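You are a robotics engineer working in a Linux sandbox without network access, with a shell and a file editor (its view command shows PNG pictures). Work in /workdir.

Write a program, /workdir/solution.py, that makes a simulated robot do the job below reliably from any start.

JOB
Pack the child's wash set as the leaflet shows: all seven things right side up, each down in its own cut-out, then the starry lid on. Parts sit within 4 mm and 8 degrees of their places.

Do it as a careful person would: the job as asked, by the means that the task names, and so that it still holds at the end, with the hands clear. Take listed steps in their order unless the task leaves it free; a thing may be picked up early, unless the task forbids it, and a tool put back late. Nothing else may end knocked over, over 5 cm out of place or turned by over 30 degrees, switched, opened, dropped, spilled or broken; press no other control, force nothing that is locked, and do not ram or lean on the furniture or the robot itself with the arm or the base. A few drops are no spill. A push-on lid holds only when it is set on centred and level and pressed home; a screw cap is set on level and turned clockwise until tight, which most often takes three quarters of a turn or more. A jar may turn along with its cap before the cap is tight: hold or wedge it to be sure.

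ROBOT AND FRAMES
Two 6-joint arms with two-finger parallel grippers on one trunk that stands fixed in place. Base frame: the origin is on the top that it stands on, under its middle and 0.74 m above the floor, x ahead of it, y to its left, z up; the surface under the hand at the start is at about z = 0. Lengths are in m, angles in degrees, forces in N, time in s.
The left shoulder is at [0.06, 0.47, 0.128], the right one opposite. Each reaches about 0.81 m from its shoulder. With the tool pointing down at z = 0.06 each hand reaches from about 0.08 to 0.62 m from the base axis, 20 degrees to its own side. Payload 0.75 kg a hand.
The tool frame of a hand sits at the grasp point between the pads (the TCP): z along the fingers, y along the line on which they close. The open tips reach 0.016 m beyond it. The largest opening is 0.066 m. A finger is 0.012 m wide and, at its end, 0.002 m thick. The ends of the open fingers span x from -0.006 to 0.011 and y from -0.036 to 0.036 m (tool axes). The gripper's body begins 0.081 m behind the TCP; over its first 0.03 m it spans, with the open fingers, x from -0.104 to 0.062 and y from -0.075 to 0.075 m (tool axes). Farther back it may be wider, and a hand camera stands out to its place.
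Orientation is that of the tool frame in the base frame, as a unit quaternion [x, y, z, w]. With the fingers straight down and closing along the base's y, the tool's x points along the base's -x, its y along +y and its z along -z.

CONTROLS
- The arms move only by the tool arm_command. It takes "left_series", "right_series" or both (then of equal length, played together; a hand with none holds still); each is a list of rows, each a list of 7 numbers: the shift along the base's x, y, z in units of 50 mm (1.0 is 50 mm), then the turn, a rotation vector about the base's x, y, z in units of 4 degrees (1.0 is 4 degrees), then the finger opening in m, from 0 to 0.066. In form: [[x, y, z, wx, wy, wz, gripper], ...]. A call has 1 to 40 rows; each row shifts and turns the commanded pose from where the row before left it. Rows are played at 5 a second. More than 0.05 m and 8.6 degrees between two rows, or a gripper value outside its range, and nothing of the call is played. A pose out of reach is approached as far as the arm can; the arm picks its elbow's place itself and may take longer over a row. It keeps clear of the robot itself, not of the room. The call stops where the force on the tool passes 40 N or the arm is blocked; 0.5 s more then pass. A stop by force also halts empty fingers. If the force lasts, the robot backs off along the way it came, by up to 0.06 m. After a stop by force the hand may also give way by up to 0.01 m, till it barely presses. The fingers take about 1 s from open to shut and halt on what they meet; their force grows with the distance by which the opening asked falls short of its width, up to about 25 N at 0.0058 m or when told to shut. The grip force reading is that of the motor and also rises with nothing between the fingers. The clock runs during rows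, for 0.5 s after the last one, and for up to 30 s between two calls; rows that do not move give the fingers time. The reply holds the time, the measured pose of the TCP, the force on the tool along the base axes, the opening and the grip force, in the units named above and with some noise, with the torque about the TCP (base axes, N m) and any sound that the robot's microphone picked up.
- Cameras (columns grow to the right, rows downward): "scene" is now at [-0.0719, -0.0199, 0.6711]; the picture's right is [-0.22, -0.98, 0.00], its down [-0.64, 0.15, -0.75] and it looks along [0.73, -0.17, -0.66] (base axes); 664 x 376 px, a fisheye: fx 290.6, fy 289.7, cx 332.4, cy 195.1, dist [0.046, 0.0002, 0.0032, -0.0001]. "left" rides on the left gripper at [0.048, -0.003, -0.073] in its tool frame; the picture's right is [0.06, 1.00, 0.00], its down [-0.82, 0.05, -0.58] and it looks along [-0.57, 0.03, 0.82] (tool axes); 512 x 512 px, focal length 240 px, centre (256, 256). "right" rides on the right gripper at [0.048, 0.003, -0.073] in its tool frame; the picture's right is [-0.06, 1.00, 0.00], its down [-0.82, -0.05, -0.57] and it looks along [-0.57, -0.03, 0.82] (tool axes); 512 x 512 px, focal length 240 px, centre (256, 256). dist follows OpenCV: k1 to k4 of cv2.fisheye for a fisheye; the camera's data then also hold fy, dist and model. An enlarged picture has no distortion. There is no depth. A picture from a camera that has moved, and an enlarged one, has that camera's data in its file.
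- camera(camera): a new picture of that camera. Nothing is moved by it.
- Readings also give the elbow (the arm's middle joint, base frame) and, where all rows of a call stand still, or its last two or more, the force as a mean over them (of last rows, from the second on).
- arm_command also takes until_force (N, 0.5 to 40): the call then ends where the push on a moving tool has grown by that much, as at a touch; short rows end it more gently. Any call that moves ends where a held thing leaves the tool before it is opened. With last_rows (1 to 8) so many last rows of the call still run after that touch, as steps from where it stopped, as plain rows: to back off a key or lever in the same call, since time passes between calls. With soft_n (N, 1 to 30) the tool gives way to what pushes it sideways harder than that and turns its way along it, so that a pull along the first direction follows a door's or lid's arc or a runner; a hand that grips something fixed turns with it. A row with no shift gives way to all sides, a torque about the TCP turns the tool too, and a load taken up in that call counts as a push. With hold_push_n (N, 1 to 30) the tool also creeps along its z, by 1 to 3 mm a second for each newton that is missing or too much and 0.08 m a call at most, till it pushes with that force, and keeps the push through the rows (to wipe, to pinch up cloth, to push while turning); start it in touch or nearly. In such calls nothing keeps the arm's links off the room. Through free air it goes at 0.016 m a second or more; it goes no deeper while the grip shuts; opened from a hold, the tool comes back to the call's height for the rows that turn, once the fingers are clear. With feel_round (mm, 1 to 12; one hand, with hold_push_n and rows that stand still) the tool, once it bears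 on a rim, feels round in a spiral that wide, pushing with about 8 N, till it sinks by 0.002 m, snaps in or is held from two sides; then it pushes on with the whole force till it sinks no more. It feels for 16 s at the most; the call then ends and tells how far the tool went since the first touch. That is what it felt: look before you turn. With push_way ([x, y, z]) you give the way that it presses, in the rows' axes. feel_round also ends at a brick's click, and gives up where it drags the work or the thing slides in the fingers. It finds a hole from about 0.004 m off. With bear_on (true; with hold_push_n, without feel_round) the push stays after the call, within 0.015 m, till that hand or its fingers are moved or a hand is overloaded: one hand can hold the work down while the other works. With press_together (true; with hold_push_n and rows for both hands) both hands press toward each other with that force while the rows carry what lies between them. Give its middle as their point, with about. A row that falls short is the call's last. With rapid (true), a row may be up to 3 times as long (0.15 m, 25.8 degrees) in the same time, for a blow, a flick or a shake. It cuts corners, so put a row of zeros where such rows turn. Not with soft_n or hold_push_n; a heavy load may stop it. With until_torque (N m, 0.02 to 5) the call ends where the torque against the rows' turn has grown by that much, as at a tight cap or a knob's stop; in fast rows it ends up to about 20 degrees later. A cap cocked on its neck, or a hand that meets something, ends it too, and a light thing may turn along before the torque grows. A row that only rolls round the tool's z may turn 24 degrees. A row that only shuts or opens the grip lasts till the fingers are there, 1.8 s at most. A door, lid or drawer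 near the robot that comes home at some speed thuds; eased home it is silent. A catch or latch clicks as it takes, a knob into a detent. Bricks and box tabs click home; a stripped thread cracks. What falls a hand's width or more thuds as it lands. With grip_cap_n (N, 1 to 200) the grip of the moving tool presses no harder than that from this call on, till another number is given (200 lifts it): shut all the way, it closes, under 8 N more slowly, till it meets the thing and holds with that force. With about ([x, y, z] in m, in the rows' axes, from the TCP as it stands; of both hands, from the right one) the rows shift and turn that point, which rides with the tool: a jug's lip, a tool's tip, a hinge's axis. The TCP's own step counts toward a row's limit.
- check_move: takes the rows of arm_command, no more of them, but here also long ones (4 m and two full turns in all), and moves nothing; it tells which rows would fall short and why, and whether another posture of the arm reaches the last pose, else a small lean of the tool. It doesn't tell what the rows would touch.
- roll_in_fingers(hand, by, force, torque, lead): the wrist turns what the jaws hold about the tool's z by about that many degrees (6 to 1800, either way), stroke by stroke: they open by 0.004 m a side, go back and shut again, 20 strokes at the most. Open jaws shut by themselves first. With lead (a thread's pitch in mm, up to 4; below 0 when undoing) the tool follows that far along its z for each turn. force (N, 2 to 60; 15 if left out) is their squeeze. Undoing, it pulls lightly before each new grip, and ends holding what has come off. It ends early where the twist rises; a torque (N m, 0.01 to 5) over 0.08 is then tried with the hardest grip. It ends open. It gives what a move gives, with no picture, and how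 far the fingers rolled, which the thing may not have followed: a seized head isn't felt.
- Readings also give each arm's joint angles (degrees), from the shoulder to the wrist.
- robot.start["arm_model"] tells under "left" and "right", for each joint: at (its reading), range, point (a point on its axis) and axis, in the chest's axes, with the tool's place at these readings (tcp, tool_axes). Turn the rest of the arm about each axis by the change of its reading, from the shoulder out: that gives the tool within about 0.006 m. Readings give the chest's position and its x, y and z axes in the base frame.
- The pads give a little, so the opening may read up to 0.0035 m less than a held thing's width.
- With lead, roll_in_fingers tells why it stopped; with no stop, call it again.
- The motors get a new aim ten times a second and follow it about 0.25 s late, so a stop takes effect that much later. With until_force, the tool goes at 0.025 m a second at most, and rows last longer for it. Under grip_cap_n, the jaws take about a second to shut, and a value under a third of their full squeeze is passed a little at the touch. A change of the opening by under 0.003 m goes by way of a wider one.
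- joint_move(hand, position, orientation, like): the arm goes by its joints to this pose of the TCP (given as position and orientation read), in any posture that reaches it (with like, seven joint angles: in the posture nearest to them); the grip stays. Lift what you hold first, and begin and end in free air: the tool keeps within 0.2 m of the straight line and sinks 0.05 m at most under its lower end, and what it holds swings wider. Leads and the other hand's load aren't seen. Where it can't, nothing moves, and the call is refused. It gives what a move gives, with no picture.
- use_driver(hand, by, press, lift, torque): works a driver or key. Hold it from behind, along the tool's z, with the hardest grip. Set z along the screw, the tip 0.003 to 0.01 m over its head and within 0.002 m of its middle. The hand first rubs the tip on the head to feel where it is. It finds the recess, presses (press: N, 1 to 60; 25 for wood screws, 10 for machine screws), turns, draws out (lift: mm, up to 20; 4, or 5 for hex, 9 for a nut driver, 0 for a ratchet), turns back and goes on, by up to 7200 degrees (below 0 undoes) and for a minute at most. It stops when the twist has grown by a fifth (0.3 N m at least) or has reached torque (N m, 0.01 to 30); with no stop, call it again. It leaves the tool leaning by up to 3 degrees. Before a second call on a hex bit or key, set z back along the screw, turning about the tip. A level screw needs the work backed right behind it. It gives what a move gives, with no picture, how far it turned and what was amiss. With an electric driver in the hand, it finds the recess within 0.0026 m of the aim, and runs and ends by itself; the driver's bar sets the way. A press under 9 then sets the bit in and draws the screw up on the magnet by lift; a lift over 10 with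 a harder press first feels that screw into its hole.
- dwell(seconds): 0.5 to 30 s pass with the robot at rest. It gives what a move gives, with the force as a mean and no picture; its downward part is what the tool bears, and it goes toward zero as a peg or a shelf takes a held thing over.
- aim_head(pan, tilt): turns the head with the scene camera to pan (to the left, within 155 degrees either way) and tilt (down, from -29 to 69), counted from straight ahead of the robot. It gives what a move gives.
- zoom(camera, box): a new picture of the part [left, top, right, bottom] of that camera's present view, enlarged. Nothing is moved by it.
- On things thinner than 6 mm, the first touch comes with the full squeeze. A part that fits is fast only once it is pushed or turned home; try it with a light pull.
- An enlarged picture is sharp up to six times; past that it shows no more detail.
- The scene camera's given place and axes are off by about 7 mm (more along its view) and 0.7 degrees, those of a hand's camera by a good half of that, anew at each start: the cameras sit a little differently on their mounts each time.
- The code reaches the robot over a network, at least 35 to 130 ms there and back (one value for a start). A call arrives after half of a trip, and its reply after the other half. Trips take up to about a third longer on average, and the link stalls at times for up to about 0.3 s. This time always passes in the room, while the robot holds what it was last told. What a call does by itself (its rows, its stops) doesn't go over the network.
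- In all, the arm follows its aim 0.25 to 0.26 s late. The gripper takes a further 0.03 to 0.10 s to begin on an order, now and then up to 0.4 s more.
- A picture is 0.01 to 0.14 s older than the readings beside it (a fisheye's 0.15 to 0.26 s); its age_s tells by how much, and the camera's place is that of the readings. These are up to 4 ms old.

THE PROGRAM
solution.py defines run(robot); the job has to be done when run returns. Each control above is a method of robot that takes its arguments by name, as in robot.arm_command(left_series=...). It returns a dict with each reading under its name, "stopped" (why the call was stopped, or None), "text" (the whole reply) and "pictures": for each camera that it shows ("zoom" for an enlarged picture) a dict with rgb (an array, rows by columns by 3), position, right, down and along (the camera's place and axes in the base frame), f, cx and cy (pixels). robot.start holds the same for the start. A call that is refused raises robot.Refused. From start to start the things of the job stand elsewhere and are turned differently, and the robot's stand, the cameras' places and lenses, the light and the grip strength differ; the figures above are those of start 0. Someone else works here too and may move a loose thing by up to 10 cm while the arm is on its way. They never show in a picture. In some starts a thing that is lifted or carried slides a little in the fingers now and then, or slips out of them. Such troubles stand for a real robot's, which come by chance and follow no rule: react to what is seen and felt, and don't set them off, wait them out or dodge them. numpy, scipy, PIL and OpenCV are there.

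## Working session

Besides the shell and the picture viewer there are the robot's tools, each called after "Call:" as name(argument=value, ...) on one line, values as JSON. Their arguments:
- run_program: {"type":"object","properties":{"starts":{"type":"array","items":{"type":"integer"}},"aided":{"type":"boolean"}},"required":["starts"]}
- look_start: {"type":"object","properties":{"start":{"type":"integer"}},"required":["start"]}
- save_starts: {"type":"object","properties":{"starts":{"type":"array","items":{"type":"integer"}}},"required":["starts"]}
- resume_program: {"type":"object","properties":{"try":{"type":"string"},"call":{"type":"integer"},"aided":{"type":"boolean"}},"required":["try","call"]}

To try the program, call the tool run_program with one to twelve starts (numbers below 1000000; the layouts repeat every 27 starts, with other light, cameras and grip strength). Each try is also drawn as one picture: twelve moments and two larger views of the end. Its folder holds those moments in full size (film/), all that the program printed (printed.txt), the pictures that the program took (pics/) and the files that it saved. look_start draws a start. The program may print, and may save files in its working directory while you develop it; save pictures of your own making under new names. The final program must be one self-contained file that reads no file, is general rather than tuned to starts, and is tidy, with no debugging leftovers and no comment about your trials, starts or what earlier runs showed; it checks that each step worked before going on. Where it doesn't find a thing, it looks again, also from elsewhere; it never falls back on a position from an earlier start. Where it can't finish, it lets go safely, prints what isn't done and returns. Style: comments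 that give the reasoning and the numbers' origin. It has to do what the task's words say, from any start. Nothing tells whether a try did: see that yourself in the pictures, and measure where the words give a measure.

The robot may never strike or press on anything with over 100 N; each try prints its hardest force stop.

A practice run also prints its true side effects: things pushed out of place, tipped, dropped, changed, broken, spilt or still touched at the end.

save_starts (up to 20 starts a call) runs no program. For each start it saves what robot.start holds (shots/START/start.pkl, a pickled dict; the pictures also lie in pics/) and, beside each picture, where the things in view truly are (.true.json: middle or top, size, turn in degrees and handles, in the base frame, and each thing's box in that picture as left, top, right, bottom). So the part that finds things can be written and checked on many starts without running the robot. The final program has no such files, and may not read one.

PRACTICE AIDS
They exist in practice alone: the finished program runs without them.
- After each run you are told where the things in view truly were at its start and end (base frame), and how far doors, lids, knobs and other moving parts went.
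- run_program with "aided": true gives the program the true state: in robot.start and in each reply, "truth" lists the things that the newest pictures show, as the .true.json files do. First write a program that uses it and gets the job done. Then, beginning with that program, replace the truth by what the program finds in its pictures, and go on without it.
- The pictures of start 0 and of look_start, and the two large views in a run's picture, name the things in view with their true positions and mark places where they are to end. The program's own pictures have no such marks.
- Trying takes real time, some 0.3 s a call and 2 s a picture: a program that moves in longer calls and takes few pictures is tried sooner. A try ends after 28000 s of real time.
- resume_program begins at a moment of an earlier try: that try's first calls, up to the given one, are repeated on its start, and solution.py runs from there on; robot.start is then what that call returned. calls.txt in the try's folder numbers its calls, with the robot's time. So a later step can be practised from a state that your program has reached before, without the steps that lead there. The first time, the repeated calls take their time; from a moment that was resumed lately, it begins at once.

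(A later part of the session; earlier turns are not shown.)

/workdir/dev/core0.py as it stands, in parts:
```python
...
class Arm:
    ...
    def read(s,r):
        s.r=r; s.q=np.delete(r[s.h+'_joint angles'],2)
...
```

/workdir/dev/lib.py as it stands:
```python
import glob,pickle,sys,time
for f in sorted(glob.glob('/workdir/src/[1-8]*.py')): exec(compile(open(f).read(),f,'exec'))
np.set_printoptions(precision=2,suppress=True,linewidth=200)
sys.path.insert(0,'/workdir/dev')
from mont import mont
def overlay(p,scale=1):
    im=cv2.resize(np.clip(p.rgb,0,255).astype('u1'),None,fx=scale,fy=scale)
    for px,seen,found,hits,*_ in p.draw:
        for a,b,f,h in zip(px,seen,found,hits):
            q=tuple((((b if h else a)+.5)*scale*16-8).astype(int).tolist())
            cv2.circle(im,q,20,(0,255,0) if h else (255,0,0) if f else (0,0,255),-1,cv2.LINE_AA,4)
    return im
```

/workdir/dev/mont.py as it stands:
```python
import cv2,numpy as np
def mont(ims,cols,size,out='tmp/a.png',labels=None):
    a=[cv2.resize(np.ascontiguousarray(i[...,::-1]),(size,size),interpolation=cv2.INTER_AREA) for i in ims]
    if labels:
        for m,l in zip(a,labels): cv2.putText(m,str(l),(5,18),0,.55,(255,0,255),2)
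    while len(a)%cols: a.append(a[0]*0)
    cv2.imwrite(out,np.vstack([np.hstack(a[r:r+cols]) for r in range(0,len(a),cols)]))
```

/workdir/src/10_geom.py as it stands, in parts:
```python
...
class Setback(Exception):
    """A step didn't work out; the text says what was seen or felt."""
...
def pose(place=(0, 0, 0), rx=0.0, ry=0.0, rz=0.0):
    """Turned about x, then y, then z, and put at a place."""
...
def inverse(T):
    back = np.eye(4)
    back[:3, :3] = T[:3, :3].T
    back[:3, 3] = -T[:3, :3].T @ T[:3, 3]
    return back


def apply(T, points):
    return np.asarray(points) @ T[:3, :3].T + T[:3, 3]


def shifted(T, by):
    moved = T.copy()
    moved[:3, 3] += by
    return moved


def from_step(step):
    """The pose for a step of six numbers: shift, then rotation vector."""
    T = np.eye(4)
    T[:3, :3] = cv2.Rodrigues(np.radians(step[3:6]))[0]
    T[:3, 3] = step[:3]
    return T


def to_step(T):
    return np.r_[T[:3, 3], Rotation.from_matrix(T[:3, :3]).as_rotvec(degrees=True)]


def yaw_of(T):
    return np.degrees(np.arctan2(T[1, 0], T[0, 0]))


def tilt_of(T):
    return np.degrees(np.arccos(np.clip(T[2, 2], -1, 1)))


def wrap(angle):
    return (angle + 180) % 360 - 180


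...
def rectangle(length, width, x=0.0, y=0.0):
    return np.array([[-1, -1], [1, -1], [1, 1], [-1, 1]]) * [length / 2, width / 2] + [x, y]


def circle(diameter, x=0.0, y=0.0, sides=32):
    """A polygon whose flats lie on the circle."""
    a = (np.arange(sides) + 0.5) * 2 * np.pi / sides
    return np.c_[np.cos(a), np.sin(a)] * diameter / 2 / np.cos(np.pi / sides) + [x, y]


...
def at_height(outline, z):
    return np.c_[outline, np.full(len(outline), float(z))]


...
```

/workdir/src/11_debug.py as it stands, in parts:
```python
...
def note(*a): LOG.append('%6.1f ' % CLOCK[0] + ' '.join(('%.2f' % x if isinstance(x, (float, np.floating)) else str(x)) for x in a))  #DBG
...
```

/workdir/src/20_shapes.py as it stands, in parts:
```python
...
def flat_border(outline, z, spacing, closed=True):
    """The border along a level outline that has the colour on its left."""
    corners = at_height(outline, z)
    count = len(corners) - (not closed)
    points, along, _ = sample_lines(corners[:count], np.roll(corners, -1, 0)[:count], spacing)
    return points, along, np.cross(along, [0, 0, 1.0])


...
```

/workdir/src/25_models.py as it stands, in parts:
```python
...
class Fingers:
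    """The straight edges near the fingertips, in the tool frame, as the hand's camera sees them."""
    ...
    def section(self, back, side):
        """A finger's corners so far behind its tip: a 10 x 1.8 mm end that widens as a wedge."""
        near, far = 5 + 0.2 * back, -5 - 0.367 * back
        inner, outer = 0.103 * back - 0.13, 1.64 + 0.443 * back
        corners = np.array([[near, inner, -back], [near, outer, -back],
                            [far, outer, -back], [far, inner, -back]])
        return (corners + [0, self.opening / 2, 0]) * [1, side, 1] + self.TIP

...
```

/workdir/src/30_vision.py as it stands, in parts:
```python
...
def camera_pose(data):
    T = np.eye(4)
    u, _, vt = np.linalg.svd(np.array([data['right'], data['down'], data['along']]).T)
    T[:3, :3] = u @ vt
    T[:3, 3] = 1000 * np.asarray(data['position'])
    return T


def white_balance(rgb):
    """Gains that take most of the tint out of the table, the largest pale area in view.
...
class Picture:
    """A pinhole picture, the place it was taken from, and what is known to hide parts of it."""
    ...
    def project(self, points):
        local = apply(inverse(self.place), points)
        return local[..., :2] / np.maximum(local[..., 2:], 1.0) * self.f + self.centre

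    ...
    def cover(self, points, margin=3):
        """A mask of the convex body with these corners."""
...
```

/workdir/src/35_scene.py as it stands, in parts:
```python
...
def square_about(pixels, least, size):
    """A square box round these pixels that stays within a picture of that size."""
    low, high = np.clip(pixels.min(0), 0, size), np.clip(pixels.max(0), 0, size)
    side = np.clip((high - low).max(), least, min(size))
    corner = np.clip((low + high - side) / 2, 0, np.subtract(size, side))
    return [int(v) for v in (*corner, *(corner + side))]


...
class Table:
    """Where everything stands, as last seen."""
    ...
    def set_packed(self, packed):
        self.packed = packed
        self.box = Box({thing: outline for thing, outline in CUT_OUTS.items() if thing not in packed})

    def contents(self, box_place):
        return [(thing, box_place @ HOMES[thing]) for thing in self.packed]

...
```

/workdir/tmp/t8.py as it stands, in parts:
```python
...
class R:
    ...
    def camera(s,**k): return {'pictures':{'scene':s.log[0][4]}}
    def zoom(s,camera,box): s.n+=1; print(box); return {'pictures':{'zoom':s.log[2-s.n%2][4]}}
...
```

```bash
cd /workdir && cat > src/40_arm.py <<'E'


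# --------------------------------------------------------------------------------------
# An arm with its gripper and camera
# --------------------------------------------------------------------------------------

# Links as robot.start['arm_model'] has them; the upper arm has a kink of 60 mm.
UPPER_ARM, KINK = np.hypot(60, 300), np.degrees(np.arctan2(60, 300))
FOREARM, HAND = 300.0, 199.8
WIDEST = 66.0


def tool_pose(place, yaw, lean=0.0):
    """Fingers down, their tips leaning toward yaw; the camera is on the side away from yaw."""
    return pose(place, 0, 180 - lean, yaw)


def joint_frames(side, q):
    """The frames at the shoulder, at the elbow, at the wrist and of the tool."""
    shoulder = pose((60, 470 * side, 128), 0, q[1], -side * q[0])
    elbow = shoulder @ pose((60, 0, 300), 0, q[2])
    wrist = elbow @ pose((0, 0, FOREARM), 0, q[4], -side * q[3])
    return shoulder, elbow, wrist, wrist @ pose((0, 0, HAND), rz=-side * q[5])


def joints_for(side, T):
    """The joint angles for a tool pose, elbow up; None if it is too far."""
    x, y, z = T[:3, 3] - HAND * T[:3, 2] - [60, 470 * side, 128]
    cosine = (x * x + y * y + z * z - UPPER_ARM ** 2 - FOREARM ** 2) / (2 * UPPER_ARM * FOREARM)
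    if abs(cosine) >= 1:
        return None
    bend = np.arccos(cosine)
    raised = np.arctan2(np.hypot(x, y), z) - np.arctan2(FOREARM * np.sin(bend), UPPER_ARM + FOREARM * cosine)
    azimuth, raised, bend = np.degrees([np.arctan2(y, x), raised, bend])
    M = pose(ry=raised + bend, rz=azimuth)[:3, :3].T @ T[:3, :3]
    twist, pitch, roll = np.degrees([np.arctan2(M[1, 2], M[0, 2]), np.arccos(np.clip(M[2, 2], -1, 1)),
                                     np.arctan2(M[2, 1], -M[2, 0])])
    return np.array([-side * azimuth, raised - KINK, bend + KINK, -side * twist, pitch, -side * roll])


class Arm:
    """Poses given to it and told by it are true ones, as far as its cameras have shown them.

    Its joints stick: each moves only while its command leads it by a certain angle, one for
    each way. These leads are added to every path, and are learned anew from every free move.
    """

    SLACK = np.array([0.33, 0.6, 0.45, 0.2, 0.2, 0.45])     # half the span between the leads
    SAG = np.array([0, -0.5, -0.1, 0, -0.1, 0])             # their middle
    STILL = np.array([0.015, 0.015, 0.025, 0.05, 0.05, 0.08])   # what the readings resolve

    def __init__(self, robot, hand):
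        self.robot, self.hand, self.side = robot, hand, 1 if hand == 'left' else -1
        self.shoulder = np.array([60, 470 * self.side, 128.0])
        self.turn, self.shift = np.eye(3), np.zeros(3)      # from read poses to true ones
        self.levelled, self.gain = False, None
        self.forward, self.backward = self.SAG + self.SLACK, self.SAG - self.SLACK
        self.take_readings(robot.start)
        self.command, self.in_step, self.asked = self.joints, False, WIDEST
        self.given_mount = inverse(self.read) @ camera_pose(robot.start['pictures'][hand])
        self.mount = self.given_mount
        self.held, self.hold = None, None       # a thing, and its pose in the tool frame

    def take_readings(self, reply):
        self.read = pose(1000 * np.array(reply[self.hand + '_position']))
        self.read[:3, :3] = Rotation.from_quat(reply[self.hand + '_orientation']).as_matrix()
        self.opening = 1000 * reply[self.hand + '_opening']
        CLOCK[0] = reply['time_s']; self.force = reply[self.hand + '_ft_force']  #DBG

    @property
    def joints(self):
        """From the pose, which is read more finely than the joints are."""
        return joints_for(self.side, self.read)

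    @property
    def tool(self):
        T = shifted(self.read, self.shift)
        T[:3, :3] = self.turn @ T[:3, :3]
        return T

    def as_read(self, T):
        T = shifted(T, -self.shift)
        T[:3, :3] = self.turn.T @ T[:3, :3]
        return T

    def solve(self, T):
        return joints_for(self.side, self.as_read(T))

    def correct(self, true_tool):
        """The readings are off by a few degrees and mm, and by much the same in all postures."""
        self.turn = true_tool[:3, :3] @ self.read[:3, :3].T
        self.shift = true_tool[:3, 3] - self.read[:3, 3]
        self.levelled = True

    def rows(self, commands):
        rows, last = [], joint_frames(self.side, self.command)[3]
        for q in commands:
            T = joint_frames(self.side, q)[3]
            step = np.r_[(T - last)[:3, 3], to_step(T @ inverse(last))[3:]]
            parts = int(max(np.linalg.norm(step[:3]) / 48, np.linalg.norm(step[3:]) / 8.4)) + 1
            rows += [(step / parts / [50, 50, 50, 4, 4, 4]).tolist() + [self.asked / 1000]] * parts
            last = T
        return rows

    def play(self, commands):
        rows = self.rows(commands)
        for first in range(0, len(rows), 40):
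            reply = self.robot.arm_command(**{self.hand + '_series': rows[first:first + 40]})
            self.take_readings(reply)
            if reply['stopped']:
                self.command, self.in_step = self.joints, False
                raise Setback(f"the {self.hand} arm was stopped: {reply['stopped']}")
        self.command = commands[-1]

    def follow(self, path, free=True):
        """Goes through joint angles, a row for each. free: nothing will be touched."""
        start = self.joints
        at, lead, last_way, commands = start, self.command - start, np.zeros(6), []
        for q in path:
            way = np.sign(q - at) * (abs(q - at) > self.STILL)
            lead = np.select([way > 0, way < 0], [self.forward, self.backward], lead)
            if not commands:            # take up the slack first, so that all joints set off together
                commands.append(at + lead)
            at, last_way = np.where(way != 0, q, at), np.where(way != 0, way, last_way)
            commands.append(at + lead)
        self.play(commands)
        MOVES.append((CLOCK[0], self.hand, start, np.array(path), commands[-1], self.joints, self.forward.copy(), self.backward.copy(), last_way, free, self.force))  #DBG
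        if free:
            short = at - self.joints
            stuck = abs(self.joints - start) < self.STILL
            change = np.clip(np.where(stuck, short + 0.15 * last_way * self.SLACK, 0.7 * short),
                             -self.SLACK, self.SLACK)
            self.forward = self.forward + change * np.select([last_way > 0, last_way < 0], [1, 0.2 * ~stuck])
            self.backward = self.backward + change * np.select([last_way < 0, last_way > 0], [1, 0.2 * ~stuck])

    def straight(self, goal, step=15.0, free=True):
        """Goes to a nearby pose in a straight line, by so many mm a row."""
        start = self.tool
        move = np.r_[(goal - start)[:3, 3], to_step(goal @ inverse(start))[3:]]
        count = int(max(np.linalg.norm(move[:3]) / step, np.linalg.norm(move[3:]) / 4)) + 1
        path = []
        for part in np.arange(1, count + 1) / count:
            T = shifted(start, part * move[:3])
            T[:3, :3] = from_step(part * move)[:3, :3] @ start[:3, :3]
            path.append(self.solve(T))
        if any(q is None or abs(q[5] - self.joints[5]) > 90 or abs(q[5]) > 174 for q in path):
            raise Setback(f'the {self.hand} arm is at the end of its reach')
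        self.follow(path, free)

    def settle(self, goal, within=0.4, step=15.0):
        """Goes to a nearby pose, and again while the readings say that it isn't there."""
        for _ in range(3):
            self.straight(goal, step)
            miss = to_step(inverse(goal) @ self.tool)
            note('   settle', miss)  #DBG
            if np.linalg.norm(miss[:3]) < within and np.linalg.norm(miss[3:]) < within:
                break

    def resume(self):
        """At the start and after a stop the commanded pose isn't known; a joint move sets it."""
        T = shifted(self.read, [0, 0, 5])
        reply = self.robot.joint_move(hand=self.hand, position=(T[:3, 3] / 1000).tolist(),
                                      orientation=Rotation.from_matrix(T[:3, :3]).as_quat().tolist())
        self.take_readings(reply)
        self.command, self.in_step = joints_for(self.side, T), not reply['stopped']

    def grip(self, opening):
        self.asked = float(np.clip(opening, 0, WIDEST))
        self.play([self.command] * 2)

    def look(self, points=None):
        """A picture from the hand, enlarged round these points, with the fingers masked."""
        if points is None:
            data = self.robot.camera(camera=self.hand)['pictures'][self.hand]
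        else:
            lens = self.robot.start['pictures'][self.hand]
            local = apply(inverse(self.tool @ self.mount), points)
            pixels = local[:, :2] / np.maximum(local[:, 2:], 20) * lens['f'] + [lens['cx'], lens['cy']]
            box = square_about(pixels, 200, lens['rgb'].shape[1::-1])
            data = self.robot.zoom(camera=self.hand, box=box)['pictures']['zoom']
        self.read = camera_pose(data) @ inverse(self.given_mount)       # the joints creep a little
        if self.gain is None:
            self.gain = white_balance(data['rgb'])
        picture = Picture(data, self.tool @ self.mount, self.gain)
        fingers = Fingers(self.opening)
        for side in (-1, 1):
            wedge = np.vstack([fingers.section(0, side), fingers.section(70, side)])
            picture.hidden |= picture.cover(apply(self.tool, wedge), 6)
        return picture

    def find_fingertips(self):
        """The camera sits some mm off its given place; the fingertips show where it is."""
        self.grip(40)
        fingers = Fingers(self.opening)
        picture = self.look(apply(self.tool, at_height(rectangle(70, 80), 10)))
        picture.hidden[:] = 0
        found = fit(fingers, picture, self.tool, [4, 4, 4, 0.4, 0.4, 0.4], (50, 30, 15, 10, 6, 4))
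        note('fingers', self.hand, found.share, to_step(inverse(self.tool) @ found.place), self.gain)  #DBG
        if found.share > 0.7:
            self.mount = inverse(found.place) @ picture.place
        return found.share > 0.7
E
cat > src/50_plan.py <<'E'


# --------------------------------------------------------------------------------------
# Keeping clear, and choosing grasps
# --------------------------------------------------------------------------------------

CLEAR = 66.0        # height for carrying: 18 mm over the box's rim, the highest thing near
LEANS = (0, 8, 16, 24, 30, 36, -8, -16, -24)


class Obstacles:
    """Upright or tilted blocks, each grown by a margin for what isn't known about it."""

    def __init__(self, table, without=(), box_open=False):
        blocks = []

        def add(place, corners, margin):
            low, high = np.min(corners, 0), np.max(corners, 0)
            blocks.append((inverse(place @ pose((low + high) / 2)), (high - low) / 2, margin))

        base = np.eye(4)
        add(base, [(-500, -900, -100), (1200, 900, 0)], 3)                  # the table's top
        add(base, [(0, 0, 0), (0, 0, 700)], 45)                             # the head's pole
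        add(base, [(-20, -20, -50), (20, 20, -20)], 60)                     # and its foot
        for y in (-470, 470):                                               # the arms' bases
            add(base, [(-15, y - 75, 0), (135, y + 75, 25)], 35)
            add(base, [(60, y, 0), (60, y, 130)], 80)
        # Walls stand 20 mm or more beyond the table; to its right is another, full of things.
        left, far, right = (table.edges.get(name) or usual
                            for name, usual in (('left', 560), ('far', 780), ('right', 580)))
        add(base, [(-500, left + 20, 0), (1200, left + 300, 900)], 12)
        add(base, [(far + 20, -900, 0), (far + 300, 900, 900)], 12)
        add(base, [(150, -right - 300, 0), (1200, -right - 20, 280)], 10)
        if table.leaflet is not None:
            add(table.leaflet @ pose(ry=27), [(0, -210, 0), (100, 210, 297)], 12)
        if table.box_place is not None and box_open:
            for x, y in ((1, 0), (-1, 0), (0, 1), (0, -1)):
                wall = rectangle(*((20, 235) if x else (300, 20)), 140 * x, 107.5 * y)
                add(table.box_place, np.vstack([at_height(wall, 0), at_height(wall, Box.RIM)]), 0)
            loose = table.contents(table.box_place)
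        else:
            loose = [(table.box, table.box_place)] if table.box_place is not None else []
        for shape, place in loose + list(table.places.items()):
            if shape not in without:
                for solid in shape.solids:
                    add(place, solid.corners, 2)
        frames, self.halves, self.margins = (np.array(column) for column in zip(*blocks))
        self.axes, self.origins = frames[:, :3, :3].reshape(-1, 3).T, frames[:, :3, 3].ravel()

    def distances(self, points):
        """From each point to each block; negative inside."""
        beyond = abs(points @ self.axes + self.origins).reshape(len(points), -1, 3) - self.halves
        outside = np.maximum(beyond, 0)
        deepest = np.maximum(np.maximum(beyond[..., 0], beyond[..., 1]), beyond[..., 2])
        return np.sqrt(np.einsum('ijk,ijk->ij', outside, outside)) + np.minimum(deepest, 0) - self.margins

    def gap(self, arm, T, q, body):
        """The least gap to the gripper's points (body, in the tool frame) and the links."""
        shoulder, elbow, wrist, tool = joint_frames(arm.side, q)
        links = np.vstack([apply(shoulder, [(0, 0, 290)]), apply(tool, [(0, 0, -150)]),
                           np.linspace(elbow[:3, 3], wrist[:3, 3], 6)])
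        return min(self.distances(apply(T, body)).min(), self.distances(links).min() - 40)


def gripper_points(opening):
    """The fingers, the camera and the front of the body, as the robot's description has it."""
    fingers = Fingers(opening)
    sections = [fingers.section(back, side) for side in (-1, 1)
                for back in (0, 6, 12, 18, 24, 28, 32, 36, 42, 52, 70)]
    front = flat_border(rectangle(166, 150, -21), -81, 45)[0]
    return np.vstack(sections + [[s[1:3].mean(0) for s in sections], front,
                                 at_height(rectangle(166, 150, -21), -81),
                                 at_height(rectangle(166, 150, -21), -111),
                                 at_height(rectangle(26, 30, 49), -62)])


def outline_points(thing):
    low, high = thing.corners.min(0), thing.corners.max(0)
    outline = rectangle(*thing.size[:2], *(low + high)[:2] / 2)
    return np.vstack([at_height(outline, 0), flat_border(outline, 0, 30)[0]])


def grasp_of(thing, yaw, lean):
    """The tool's pose in the thing's frame.

    The camera sees 65 mm behind the fingers, so a longer thing is held nearer to that end.
    """
    back = max(thing.size[0] / 2 - 58, 0) if thing is not LID else 0
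    tips = (-back, 0, thing.grip_z + 5 * abs(np.sin(np.radians(lean))))
    return pose((thing.grip_x, 0, 0), rz=yaw) @ tool_pose(tips, 0, lean) @ pose(-Fingers.TIP)


def raised_clear(T, lowest):
    """A tool pose lifted straight up till a point at the height lowest is at CLEAR."""
    return shifted(T, [0, 0, CLEAR - lowest])


def comfortable(q):
    """Within the joints' ranges, with some degrees to spare for corrections."""
    return q is not None and 27 < q[2] < 170 and q[1] < 66 and 15 < q[4] < 119 and abs(q[5]) < 167


def strain(arm, T, lift, body, obstacles):
    """How awkward a pose at the table is, with the rise over it: about 0 to 3, or infinite."""
    above = shifted(T, [0, 0, lift])
    q, q_above = arm.solve(T), arm.solve(above)
    if not (comfortable(q) and comfortable(q_above)) or abs(q[5] - q_above[5]) > 90:
        return np.inf
    gap = obstacles.gap(arm, T, q, body)
    if gap < -4:
        return np.inf
    lean = 180 - tilt_of(T)
    stretch = max(50 - min(q[2], q_above[2]), 0)
    return (lean / 33) ** 2 + (stretch / 25) ** 2 + 1.2 * np.exp(-gap / 2.5) + (q[5] / 400) ** 2


class Move:
    """One pick and put: the arm, its grasp and opening, the thing's pose to be, and the cost."""

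    def __init__(self, cost, arm=None, grasp=None, opening=None, goal=None):
        self.cost, self.arm, self.grasp, self.opening, self.goal = cost, arm, grasp, opening, goal


class Planner:
    """Finds the easiest way to get a thing from where it lies to its place in the box."""

    def __init__(self, table, arms, thing):
        self.table, self.arms, self.thing = table, arms, thing
        self.start, self.home = table.places[thing], table.box_place @ HOMES[thing]
        in_box = thing is not LID and (abs(apply(inverse(table.box_place), self.start[:3, 3])[:2]) < [130, 98]).all()
        self.outside = Obstacles(table, [thing])
        self.inside = Obstacles(table, [thing], box_open=thing is not LID)
        self.around_start = self.inside if in_box else self.outside
        self.yaws = range(0, 360, 360 // ROUND if thing.turns == ROUND or thing is LID else 180)
        self.openings = [min(thing.width + room, WIDEST) for room in (18, 8)]
        self.bodies = {opening: gripper_points(opening) for opening in self.openings + [thing.width + 3]}
        self.known = {}

    def cost(self, arm, place, key, yaw, lean, opening, obstacles):
        key = (arm, key, yaw % 360, lean, opening)
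        if key not in self.known:
            lift = CLEAR - place[2, 3]
            self.known[key] = strain(arm, place @ grasp_of(self.thing, yaw, lean), lift,
                                     self.bodies[opening], obstacles)
        return self.known[key]

    def best(self, start, start_key, goal, goal_key, limit=np.inf):
        """The cheapest single move under a limit. The keys name the poses, to spare work."""
        best = Move(limit)
        before = self.around_start if start_key == 'start' else self.outside
        after = self.inside if goal_key == 'home' else self.outside
        turns = range(0, 360, 360 // self.thing.turns)
        for arm in self.arms:
            for lean in LEANS:
                if 2 * (lean / 33) ** 2 >= best.cost:
                    continue
                for yaw in self.yaws:
                    picks = [(self.cost(arm, start, start_key, yaw, lean, opening, before) + 0.4 * n, opening)
                             for n, opening in enumerate(self.openings)]
                    pick, opening = min(picks)
                    if pick >= best.cost:
                        continue
                    for turn in turns:
                        cost = pick + self.cost(arm, goal, goal_key, yaw + turn, lean,
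                                                self.thing.width + 3, after) + 0.1 * (lean < 0)
                        if cost < best.cost:
                            best = Move(cost, arm, grasp_of(self.thing, yaw, lean), opening, goal @ pose(rz=turn))
        return best

    def free_spots(self):
        """Poses on the table between the two arms where the thing would have room."""
        outline = outline_points(self.thing)
        spots = [pose((x, y, 0), rz=yaw) for x in range(100, 540, 40) for y in range(-240, 300, 40)
                 for yaw in (range(0, 360 // self.thing.turns, 30))]
        spots = [s for s in spots if self.outside.distances(apply(s, outline))[:, 1:].min() > 14]
        return sorted(spots, key=lambda s: np.linalg.norm((s[:2, 3] - [260, 0]) * [0.6, 1]))

    def plan(self, detour=1.5):
        """Straight home if that is easy enough, else to a spot from which it will be."""
        best = self.best(self.start, 'start', self.home, 'home')
        best.final, total = True, best.cost
        for n, spot in enumerate(self.free_spots() if total > detour + 1 else []):
            if total <= detour + 1 or (n > 250 and np.isfinite(total)):
                break
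            onward = self.best(spot, n, self.home, 'home', total - detour)
            if onward.arm:
                there = self.best(self.start, 'start', spot, n, total - detour - onward.cost)
                if there.arm:
                    best, total = there, there.cost + onward.cost + detour
                    best.final = False
        if not best.arm:
            raise Setback(f'no hand can get at the {self.thing.name} and its place')
        return best


def sweep(arm, goal, turn, via, share):
    """Tool poses, a row apart, along an arc about the shoulder, with the load kept level.

    turn: of the tool about the vertical. via: a place on the way, or None, and share: how
    much of the turn is made before it.
    """
    start = arm.tool
    rest = to_step(pose(rz=-turn) @ goal @ inverse(start)) * [0, 0, 0, 1, 1, 1]
    stops = [(start[:3, 3], 0)] + ([] if via is None else [(via, share)]) + [(goal[:3, 3], 1)]
    stops = np.array([(np.hypot(x, y), np.arctan2(y, x), z, part)
                      for (x, y, z), part in ((place - arm.shoulder, part) for place, part in stops)])
    poses = []
    for a, b in zip(stops, stops[1:]):
        length = np.linalg.norm((b - a)[:3] * [1, max(a[0], b[0]), 1])
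        count = int(max(length / 30, (b - a)[3] * np.hypot(turn, np.linalg.norm(rest)) / 6.5)) + 1
        for along in np.r_[np.arange(count) + 0.5, count] / count:      # half steps at both ends
            radius, azimuth, z, part = a + (b - a) * along
            T = pose(rz=turn * part) @ from_step(rest * part) @ start
            T[:3, 3] = arm.shoulder + [radius * np.cos(azimuth), radius * np.sin(azimuth), z]
            poses.append(T)
    return poses


def travel(arm, goal, obstacles):
    """Takes the hand, with what it holds, to a pose in free air by the first clear way."""
    body = gripper_points(max(arm.opening, arm.asked))
    if arm.held:
        body = np.vstack([body, apply(arm.hold, outline_points(arm.held))])
    if arm.solve(goal) is None:
        raise Setback(f'the {arm.hand} arm is at the end of its reach')
    enough = min(8, obstacles.gap(arm, arm.tool, arm.joints, body) - 2,
                 obstacles.gap(arm, goal, arm.solve(goal), body) - 2)
    turn = wrap(yaw_of(goal @ pose(rz=90)) - yaw_of(arm.tool @ pose(rz=90)))
    height = max(arm.tool[2, 3], goal[2, 3])
    vias = [(None, 0)] + [(np.array([x, arm.side * y, z]), share)
                          for z in (height, max(height, 210)) for x, y in ((300, 200), (300, 80), (380, 330), (240, 300), (230, 130))
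                          for share in (0.5, 0, 1)]
    best, best_gap = None, enough - 8
    for via, share in vias:
        for whole_turn in (turn, turn - np.copysign(360, turn)):
            path, gap = [arm.joints], np.inf
            for T in sweep(arm, goal, whole_turn, via, share):
                q = arm.solve(T)
                if q is None or q[2] < 20 or q[4] > 124 or abs(q[5]) > 174 or abs(q - path[-1]).max() > 30:
                    gap = -np.inf
                else:
                    path.append(q)
                    gap = min(gap, obstacles.gap(arm, T, q, body))
                if gap <= best_gap:
                    break
            if gap > best_gap:
                best, best_gap = path[1:], gap
        if best_gap >= enough:
            break
    note('travel', arm.hand, goal[:3, 3], 'via', via, 'gap', best_gap, 'of', enough, 'rows', best and len(best))  #DBG
    if best is None:
        raise Setback(f'the {arm.hand} arm has no clear way')
    arm.follow(best)
E
cat > tmp/t9.py <<'E'
exec(open('dev/lib.py').read())
import json
names={'shampoo':'travel shampoo','soap carton':'honey soap carton','lid':'starry lid'}
class R: pass
def layout(s):
    r=R(); r.start=pickle.load(open(f'shots/{s}/start.pkl','rb')); tr={}
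    for c in('scene','left','right'):
        j=json.load(open(f'shots/{s}/pics/000_{c}.true.json')); tr.update({t['name']:t for t in (j if isinstance(j,list) else j['things'])})
    P=lambda n:pose(np.r_[tr[n]['centre'][:2],0]*1e3,rz=tr[n]['yaw'])
    t=Table(r); t.box_place=P('wash set box'); t.edges={'left':565}
    if 'wash set leaflet' in tr: t.leaflet=P('wash set leaflet')@pose(rz=90)@pose((-96.5,0,0))
    t.places={th:P(names.get(th.name,th.name)) for th in THINGS+[LID] if names.get(th.name,th.name) in tr}
    return t,[Arm(r,'left'),Arm(r,'right')]
if __name__=='__main__':
  for s in map(int,sys.argv[1:]):
    t,arms=layout(s); o=[]; t0=time.time()
    for th in THINGS+[LID]:
        if th not in t.places: o.append('?'); continue
        w=''
        try:
            for k in range(3):
                m=Planner(t,arms,th).plan(); T=t.places[th]@m.grasp
                w+='%s%+.0f/%.1f%s'%(m.arm.hand[0],np.degrees(np.arcsin(-m.grasp[2,0])),m.cost,'' if m.opening>=min(66,th.width+18) else 'n')
                if m.final: break
                t.places[th]=m.goal; w+='>'
        except Setback as e: w+='FAIL'
        o.append(w); del t.places[th]
        if th is not LID: t.set_packed(t.packed+[th])
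    print(s,'  '.join(o),'%.0fs'%(time.time()-t0),flush=True)
E
export OMP_NUM_THREADS=1; (timeout 500 python3 tmp/t9.py $(seq 0 13) > tmp/o1 2>&1 &  timeout 500 python3 tmp/t9.py $(seq 14 26) > tmp/o2 2>&1; wait); cat tmp/o1 tmp/o2
```

```text
0 l+24/2.4  l+0/0.1>r-8/0.5  l+16/0.6  l+0/0.2>r+0/0.6n  l+0/0.2  l+16/0.9  r+0/0.1  r+0/0.0 3s
1 l+0/0.6  l-8/0.4  l+0/0.2  l+0/0.2  l+8/0.6  l+8/0.3  l+0/0.4>r+0/0.4  r+0/0.0 1s
2 l+8/0.8  l-8/0.4  FAIL  l+0/0.1  l+16/1.0  l+0/0.1  l+0/0.2  r+16/0.6 4s
3 l+0/0.6  l-8/0.4  l+0/0.1  l+0/0.1  l-16/1.0  l-16/0.7  l+0/0.2  r+0/0.1 1s
4 l+0/0.6  l+8/0.8  l+0/0.1  l-8/0.6  l+0/0.2  l+8/0.4  l+0/0.1>r+8/0.4  r+8/0.3 2s
5 l+8/0.9  l-8/0.5  l+8/0.2  l+0/0.1  FAIL  l+0/0.1  l+0/0.2  r+16/0.5 7s
6 l+0/0.6  l+24/1.4  l+0/0.1  l+16/0.8  l+0/0.2  l+0/0.1  r+0/0.4  r+0/0.1 1s
7 l+8/0.5>r+0/0.6  l-8/0.5  l+16/0.7  l+0/0.1  l+8/0.3  l+0/0.1  l+0/0.2  r+8/0.2 3s
8 l+0/0.6  l-8/0.4  FAIL  l+0/0.1  l+0/0.2  l+0/0.1  l+8/0.3  r+0/0.1 4s
9 l+0/0.6  l-8/0.4  l+0/0.1  l+16/1.0  l+0/0.2  l+0/0.1  l+8/0.8  r+8/0.3 1s
10 l+0/0.6  r-16/1.0  l+0/0.2>r+0/0.6  l+0/0.3>r-8/0.5  l+0/0.1>r+0/0.2  l+30/2.1  l+30/1.9>r+0/0.1  r+0/0.0 12s
11 l+16/1.4  l+24/1.4  l+0/0.1  l-8/0.5  l+0/0.2  l+0/0.1  l+8/0.3  r+0/0.0 1s
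12 FAIL  l+30/1.9  l+0/0.1  l+16/0.9  l+0/0.2  l+0/0.1  l-8/0.6  r+0/0.1 4s
13 FAIL  l-8/0.4  l+0/0.1  l+0/0.2  l+0/0.2  l+0/0.1  r+24/1.5  r+8/0.2 3s
14 l+0/0.6  l-8/0.4  l+0/0.1  l+0/0.6  l+0/0.2  FAIL  l+0/0.2  r+24/1.2 11s
15 l+0/0.6  l-8/0.4  l+16/0.6  l+0/0.1  l+24/2.1  l+8/0.4  l+0/0.2  r+16/0.6 1s
16 l+0/0.6  l+8/0.7  l+0/0.1  l-8/2.6n>r+0/0.1  FAIL  l+16/0.7  l+0/0.2>r+0/0.2  r+0/0.1 17s
17 l+0/0.6  l+8/0.5  l+0/0.1  l+0/0.2  l+0/0.2  l+0/0.1  r+24/2.1  r+16/0.8 1s
18 l+0/0.6  l+8/0.7  l+0/0.6  l-8/0.5>r+8/0.3  l-8/0.4>r+8/0.6  r+0/0.1  r+8/0.3  r+0/0.1 2s
19 l+0/0.6  l+16/1.1  l+0/0.1  l-8/0.7>l+8/0.2  l+0/0.2  l-8/0.4  l+16/0.7  r+0/0.1 1s
20 l+0/0.6  l-8/0.4  l+0/0.1  l+8/0.2  l+0/0.3  l+8/0.3  r+24/1.5  r+0/0.1 1s
21 l+0/0.6  l-8/0.4  l+0/0.1  l+0/0.2  l+0/0.3  l+0/0.1  l+8/0.5  r+30/1.9 1s
22 l+0/0.6  l+16/0.6  l+0/0.1  l-16/1.0>l+0/0.1  l-8/0.5  l+0/0.1  l+0/0.1  r+8/0.2 5s
23 l+24/2.5  l-8/0.5  l+16/0.9  r+30/1.9  l+8/0.3  l+0/0.1  l+0/0.2  r+0/0.1 1s
24 FAIL  l-8/0.4  l+0/0.1  l+0/0.2  l+0/0.2  l+0/0.1  l+0/0.1  r+8/0.2 5s
25 l+0/0.7  r-8/0.5  l+0/0.1  l+16/0.6  l+0/0.3  l+0/0.1  l-8/0.7  r+0/0.1 1s
26 l+8/0.8  l+16/1.3  l+0/0.1>r+0/0.2  l+0/0.2>r+8/0.4  l+0/0.2>r+0/0.7n  l+0/0.1>r+0/0.1  l+0/0.2>r+0/0.4  r+0/0.1 3s
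```

```bash
cd /workdir && cat > tmp/t10.py <<'E'
__name__='x'; exec(open('tmp/t9.py').read())
lab=['table','pole','foot','rb1','rb2','lb1','lb2','wall','far','right','leaf','box']+['thing']*30
for s,i in ((2,2),(5,4),(8,2),(12,0),(13,0),(14,5),(16,4),(24,0),(16,3)):
    t,arms=layout(s); th=THINGS[i]
    for k in THINGS[:i]: t.places.pop(k,0)
    X=t.places[th]; ob=Obstacles(t,[th]); print(s,th.name,X[:2,3],yaw_of(X),'dist',np.hypot(*(X[:2,3]-[60,470])).round(),'leaf',t.leaflet[:2,3],round(yaw_of(t.leaflet)))
    res=[]
    for arm in arms:
      for lean in LEANS+(-32,-40):
        for yaw in range(0,360,180 if th.turns<3 else 30):
            T=X@grasp_of(th,yaw,lean); q=arm.solve(T); q2=arm.solve(shifted(T,[0,0,66]))
            if q is None or q2 is None: continue
            sh,el,wr,to=joint_frames(arm.side,q); links=np.vstack([apply(sh,[(0,0,290)]),apply(to,[(0,0,-150)]),np.linspace(el[:3,3],wr[:3,3],6)])
            body=gripper_points(th.width+8); d=ob.distances(apply(T,body)); dl=ob.distances(links)-40
            i0,j0=np.unravel_index(d.argmin(),d.shape)
            res.append((min(d.min(),dl.min()),'   %s lean %d yaw %d ok %s body %.0f %s %s link %.0f %s %d q %s'%(arm.hand,lean,yaw,comfortable(q) and comfortable(q2),d.min(),lab[j0],body[i0].round(),dl.min(),lab[dl.min(0).argmin()],dl.min(1).argmin(),q.round())))
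    print('\n'.join(r[1] for r in sorted(res,reverse=True)[:3]))
E
python3 tmp/t10.py
```

```text
2 tooth gel carton [377. 551.] 116.00000000000001 dist 327.0 leaf [548.74  50.27] 4
   left lean -40 yaw 180 ok True body 4 wall [ 62.  75. -81.] link 76 wall 0 q [  7.  21. 113. -34.  74. -39.]
   left lean -32 yaw 180 ok True body -10 wall [ 62.  75. -81.] link 63 wall 1 q [  4.  17. 115. -30.  68. -44.]
   left lean -24 yaw 180 ok True body -24 wall [ 62.  75. -81.] link 45 wall 1 q [ -0.  14. 117. -24.  62. -50.]
5 soap carton [343. 527.] 143.0 dist 289.0 leaf [558.51  56.68] -1
   left lean -40 yaw 180 ok True body -4 wall [ 62.  75. -81.] link 71 wall 0 q [  4.  23. 109. -21.  83. -24.]
   left lean -32 yaw 180 ok True body -13 wall [ 62.  75. -81.] link 60 wall 1 q [  2.  18. 113. -18.  76. -26.]
   left lean -24 yaw 180 ok True body -23 wall [ 62.  75. -81.] link 48 wall 1 q [ -0.  13. 117. -15.  69. -29.]
8 tooth gel carton [291. 538.] -159.0 dist 241.0 leaf [542.56 -18.63] -2
   left lean -40 yaw 0 ok False body -29 wall [ 62. -75. -81.] link -8 lb2 7 q [ -10.  -24.  170. -128.    9.  -43.]
   left lean -32 yaw 0 ok False body -35 wall [ 62. -75. -81.] link 21 lb2 7 q [ -12.  -24.  164.  -31.    9. -142.]
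   left lean -24 yaw 0 ok False body -40 wall [ 62. -75. -81.] link 20 wall 1 q [ -14.  -21.  158.   -9.   19. -165.]
12 toothbrush carton [526. -22.] -86.0 dist 678.0 leaf [563.51  -9.32] -1
   left lean 30 yaw 0 ok False body -5 leaf [ 62.  75. -81.] link 61 leaf 1 q [ 39.  58.  38.  24.  64. -54.]
   left lean 36 yaw 0 ok True body -9 leaf [ 62.  75. -81.] link 58 leaf 1 q [ 37.  54.  48.  32.  57. -62.]
   right lean 24 yaw 180 ok False body -19 leaf [ 62. -75. -81.] link 50 leaf 1 q [ 36.  57.  38.  21.  73. -63.]Traceback (most recent call last):
  File "/workdir/tmp/t10.py", line 6, in <module>
    X=t.places[th]; ob=Obstacles(t,[th]); print(s,th.name,X[:2,3],yaw_of(X),'dist',np.hypot(*(X[:2,3]-[60,470])).round(),'leaf',t.leaflet[:2,3],round(yaw_of(t.leaflet)))
                                                                                                                                ~~~~~~~~~^^^^^^
TypeError: 'NoneType' object is not subscriptable
```

```bash
cd /workdir && cat > tmp/t11.py <<'E'
exec(open('dev/lib.py').read())
T,log=pickle.load(open('runs/007_start18/log.pkl','rb')); ims=[]
for tag,h,r,d in log:
    if tag!='grip': continue
    Tr=np.eye(4); Tr[:3,:3]=Rotation.from_quat(r[h+'_orientation']).as_matrix(); Tr[:3,3]=np.array(r[h+'_position'])*1e3
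    p=Picture(d,camera_pose(d),(1,1,1)); im=(255*(p.rgb/255)**.45).astype('u1').copy()
    print(h,(inverse(Tr)@p.place)[:3,3].round(), d['f'])
    for z in(-81,-111): cv2.polylines(im,[p.project(apply(Tr,at_height(rectangle(166,150,-21),z))).astype('i4')],True,(255,0,0) if z==-81 else (0,0,255),1)
    for q in p.project(apply(Tr,[[2.5,33,16],[2.5,-33,16],[48,0,-73]])): cv2.circle(im,tuple(q.astype(int).tolist()),4,(0,255,0),-1)
    ims.append(im)
mont(ims,3,600)
E
python3 tmp/t11.py
```

```text
left [ 413.  699. -424.] 1692.7
left [ 413.  704. -430.] 1718.2
left [ 714.  381. -441.] 1696.6
left [ 716.  381. -436.] 1696.6
left [  67.  500. -745.] 1664.3
```

View /workdir/tmp/a.png

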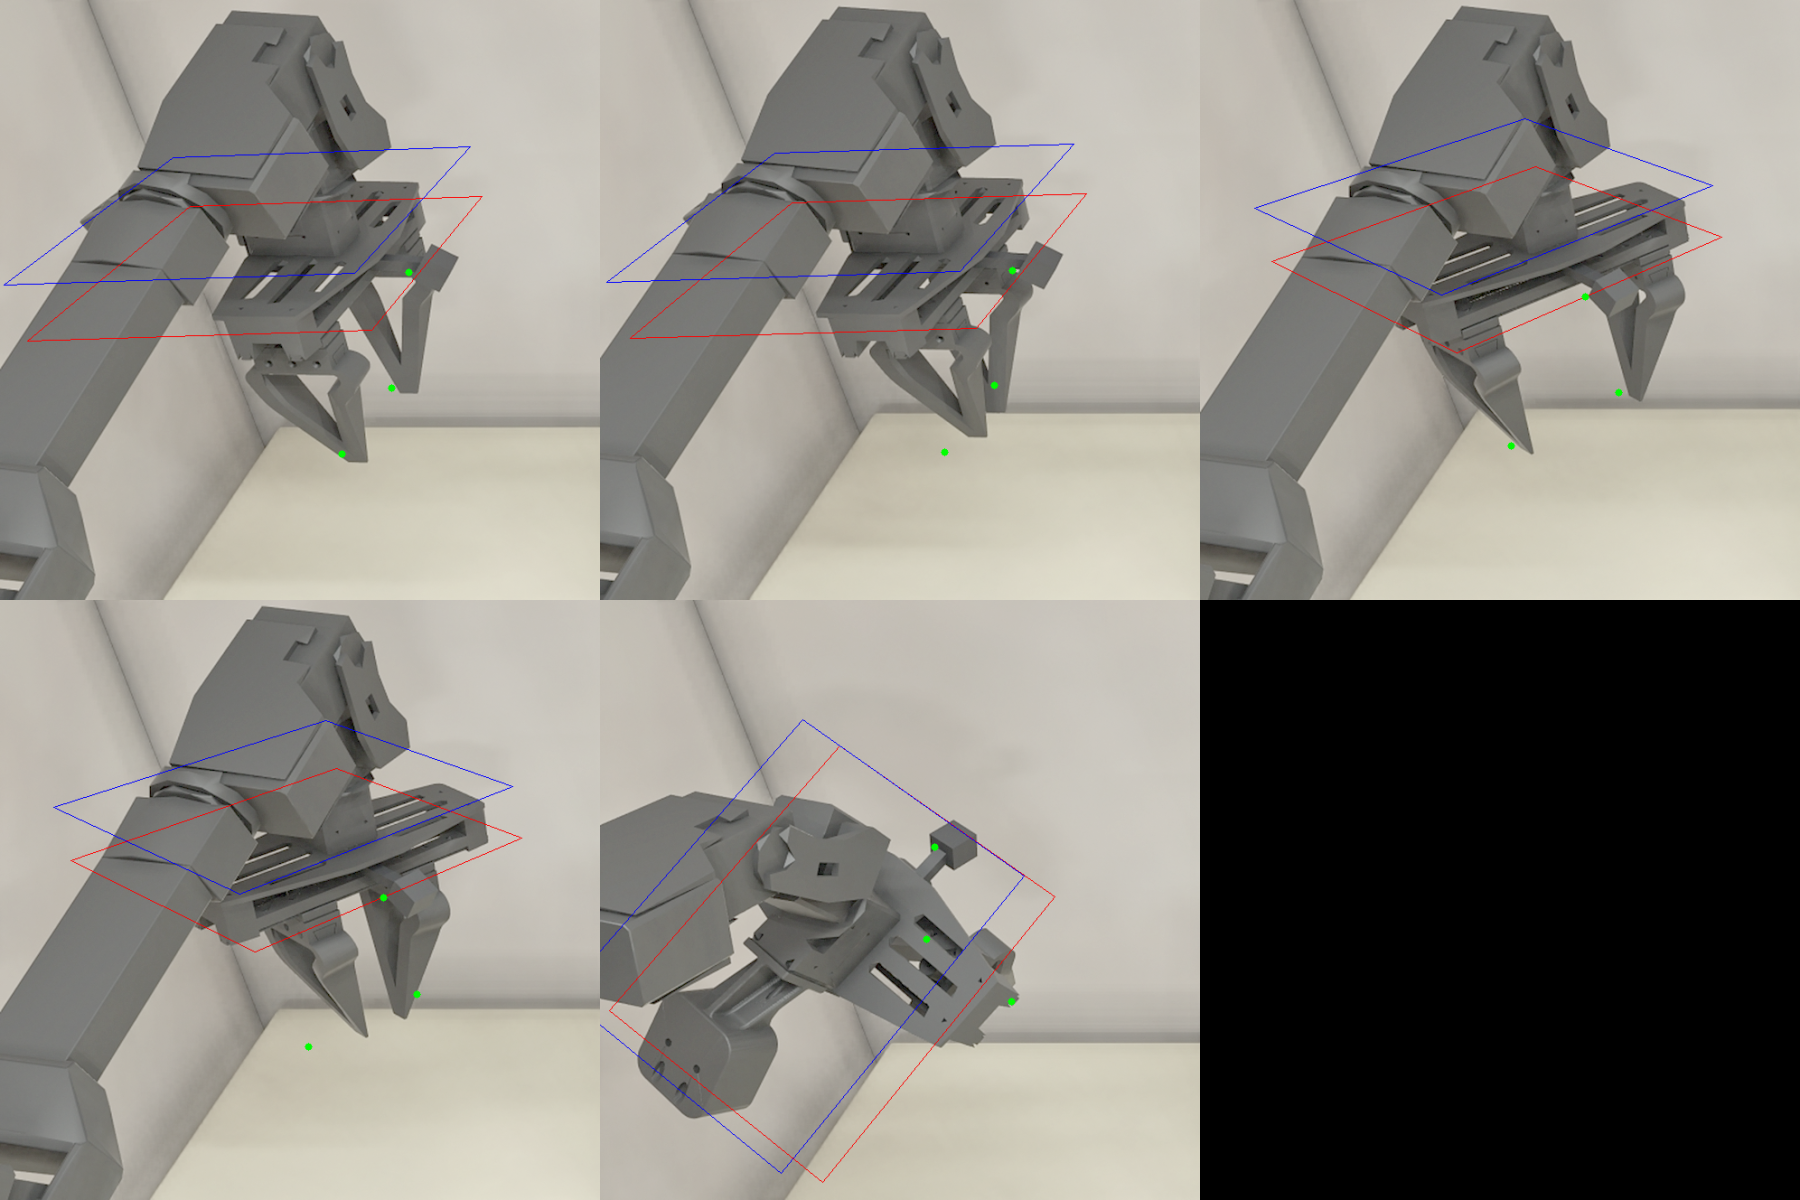

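```bash
cd /workdir && python3 - <<'E'
s=open('src/50_plan.py').read()
a=s.index('def gripper_points'); b=s.index('def outline_points')
s=s[:a]+'''def gripper_points(opening):
    """The fingers and, filling out the span given for the body, a cross of three blocks."""
    fingers = Fingers(opening)
    sections = [fingers.section(back, side) for side in (-1, 1)
                for back in (0, 6, 12, 18, 24, 28, 32, 36, 42, 52, 66)]
    rail, camera, bracket = rectangle(52, 150, 2), rectangle(24, 28, 52), rectangle(46, 48, -81)
    blocks = [at_height(outline, z) for outline, heights in
              ((rail, (-81, -108)), (camera, (-64, -88)), (bracket, (-92, -138))) for z in heights]
    return np.vstack(sections + blocks + [[section[1:3].mean(0) for section in sections],
                                          flat_border(rail, -81, 35)[0]])


'''+s[b:]
open('src/50_plan.py','w').write(s)
s=open('tmp/t9.py').read()
s=s.replace("    return t,[","    t.edges['left']=max(565,max(X[1,3] for X in t.places.values())+100)\n    return t,[")
open('tmp/t9.py','w').write(s)
s=open('tmp/t10.py').read()
s=s.replace("t.leaflet[:2,3],round(yaw_of(t.leaflet)))","None if t.leaflet is None else (t.leaflet[:2,3],round(yaw_of(t.leaflet))))")
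open('tmp/t10.py','w').write(s)
E
export OMP_NUM_THREADS=1; timeout 500 python3 tmp/t9.py 2 5 8 12 13 14 16 24; python3 tmp/t10.py
```

```text
2 l+0/0.6  l-8/0.4  l+0/0.2  l+0/0.1  l+16/1.0  l+0/0.1  l+0/0.2  r+16/0.6 1s
5 l+8/0.9  l-8/0.5  l+8/0.2  l+0/0.1  l+0/0.2  l+0/0.1  l+0/0.2  r+16/0.5 1s
8 l+0/0.6  l-8/0.4  l+0/0.1  l+0/0.1  l+0/0.2  l+0/0.1  l+8/0.3  r+0/0.1 0s
12 l+36/5.8>r+0/0.6  l+30/1.9  l+0/0.1  l+16/0.9  l+0/0.2  l+0/0.1  l-8/0.6  r+0/0.1 5s
13 FAIL  l-8/0.4  l+0/0.1  l+0/0.2  l+0/0.2  l+0/0.1  r+24/1.5  r+8/0.2 3s
14 l+0/0.6  l-8/0.4  l+0/0.1  l+0/0.6  l+0/0.2  l+0/0.1  l+0/0.2  r+24/1.2 1s
16 l+0/0.6  l+8/0.7  l+0/0.1  l-16/1.8n>r+0/0.1  FAIL  l+16/0.7  l+0/0.2>r+0/0.2  r+0/0.1 13s
24 l+0/0.6  l-8/0.4  l+0/0.1  l+0/0.2  l+0/0.2  l+0/0.1  l+0/0.1  r+8/0.2 0s
2 tooth gel carton [377. 551.] 116.00000000000001 dist 327.0 leaf (array([548.74,  50.27]), 4)
   left lean 8 yaw 180 ok True body 8 table [  8. -19.  16.] link 43 wall 7 q [-19.   6. 124.  10.  49. -90.]
   left lean 8 yaw 0 ok True body 8 table [  8. -19.  16.] link 87 wall 1 q [-10.   8. 121. -10.  53. 112.]
   left lean 36 yaw 0 ok True body 8 table [  8. -19.  16.] link 99 thing 1 q [  5.  19. 114. -32.  71. 138.]
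5 soap carton [343. 527.] 143.0 dist 289.0 leaf (array([558.51,  56.68]), -1)
   left lean 8 yaw 180 ok True body 8 table [  8. -26.  16.] link 51 wall 7 q [-16.  -2. 135.   9.  43. -59.]
   left lean 8 yaw 0 ok True body 8 table [  8. -26.  16.] link 80 wall 1 q [ -8.   4. 127.  -7.  55. 140.]
   left lean 36 yaw 0 ok True body 8 table [  8. -26.  16.] link 107 table 1 q [  3.  20. 112. -20.  80. 155.]
8 tooth gel carton [291. 538.] -159.0 dist 241.0 leaf (array([542.56, -18.63]), -2)
   left lean 8 yaw 180 ok True body 8 table [  8. -19.  16.] link 75 wall 1 q [-16. -12. 146.  -1.  38.   6.]
   left lean 8 yaw 0 ok False body 8 table [  8. -19.  16.] link 58 wall 7 q [ -17.   -2.  135.    1.   55. -176.]
   left lean 36 yaw 180 ok False body 8 table [  8. -19.  16.] link 11 lb2 7 q [-11. -24. 166. -67.   6.  74.]
12 toothbrush carton [526. -22.] -86.0 dist 678.0 leaf (array([563.51,  -9.32]), -1)
   left lean 30 yaw 0 ok False body 0 leaf [ 28.  75. -81.] link 61 leaf 1 q [ 39.  58.  38.  24.  64. -54.]
   left lean 36 yaw 0 ok True body -2 leaf [ 28.  75. -81.] link 58 leaf 1 q [ 37.  54.  48.  32.  57. -62.]
   left lean -40 yaw 180 ok False body -8 leaf [-24. -75. -81.] link 51 leaf 1 q [ 39.  62.  35.  34.  58. 121.]
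13 toothbrush carton [635. 290.] 70.0 dist 603.0 leaf None

14 cream tin [417. 554.] 99.0 dist 367.0 leaf (array([544.63, 108.95]), 3)
   left lean 8 yaw 90 ok False body 8 table [  8. -28.  16.] link 64 wall 7 q [-13.  17. 107.  -1.  63. 176.]
   left lean 8 yaw 60 ok True body 8 table [  8. -28.  16.] link 75 wall 1 q [-11.  17. 108.  -5.  62. 151.]
   left lean 8 yaw 330 ok True body 8 table [  8. -28.  16.] link 87 wall 1 q [-10.  11. 117.  -9.  48.  65.]
16 soap carton [597. 229.] -108.0 dist 589.0 leaf (array([507.5, -60. ]), 0)
   left lean 36 yaw 0 ok False body 8 table [  8. -26.  16.] link 107 table 1 q [ 12.  60.  36.  36.  88. -99.]
   left lean 30 yaw 0 ok False body 8 table [  8. -26.  16.] link 104 leaf 1 q [ 14.  59.  37.  30.  87. -96.]
   left lean 24 yaw 0 ok False body 8 table [  8. -26.  16.] link 89 leaf 1 q [ 16.  58.  36.  24.  87. -94.]
24 toothbrush carton [459. 503.] -16.0 dist 400.0 leaf None
   left lean 8 yaw 180 ok True body 8 table [  8. -15.  16.] link 80 wall 1 q [ -2.  26.  93.  -3.  69. 163.]
   left lean 8 yaw 0 ok True body 8 table [  8. -15.  16.] link 54 wall 7 q [ -8.  11. 117.   5.  45. -27.]
   left lean 36 yaw 180 ok True body 8 table [  8. -15.  16.] link 100 wall 1 q [  1.  46.  64.  -9. 105. 165.]
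16 shampoo [204. 403.] 51.0 dist 159.0 leaf (array([507.5, -60. ]), 0)
   left lean -40 yaw 0 ok True body 6 lb1 [10. 31.  4.] link 27 wall 7 q [ -9.   1. 146.  28.  68.  24.]
   left lean -32 yaw 0 ok True body 5 lb1 [10. 31.  4.] link 46 wall 7 q [ -5.  -6. 148.  25.  63.  30.]
   left lean 36 yaw 180 ok True body 5 lb1 [ -7. -31.   4.] link 39 wall 7 q [  -6.   -4.  147.   27.   66. -153.]
```

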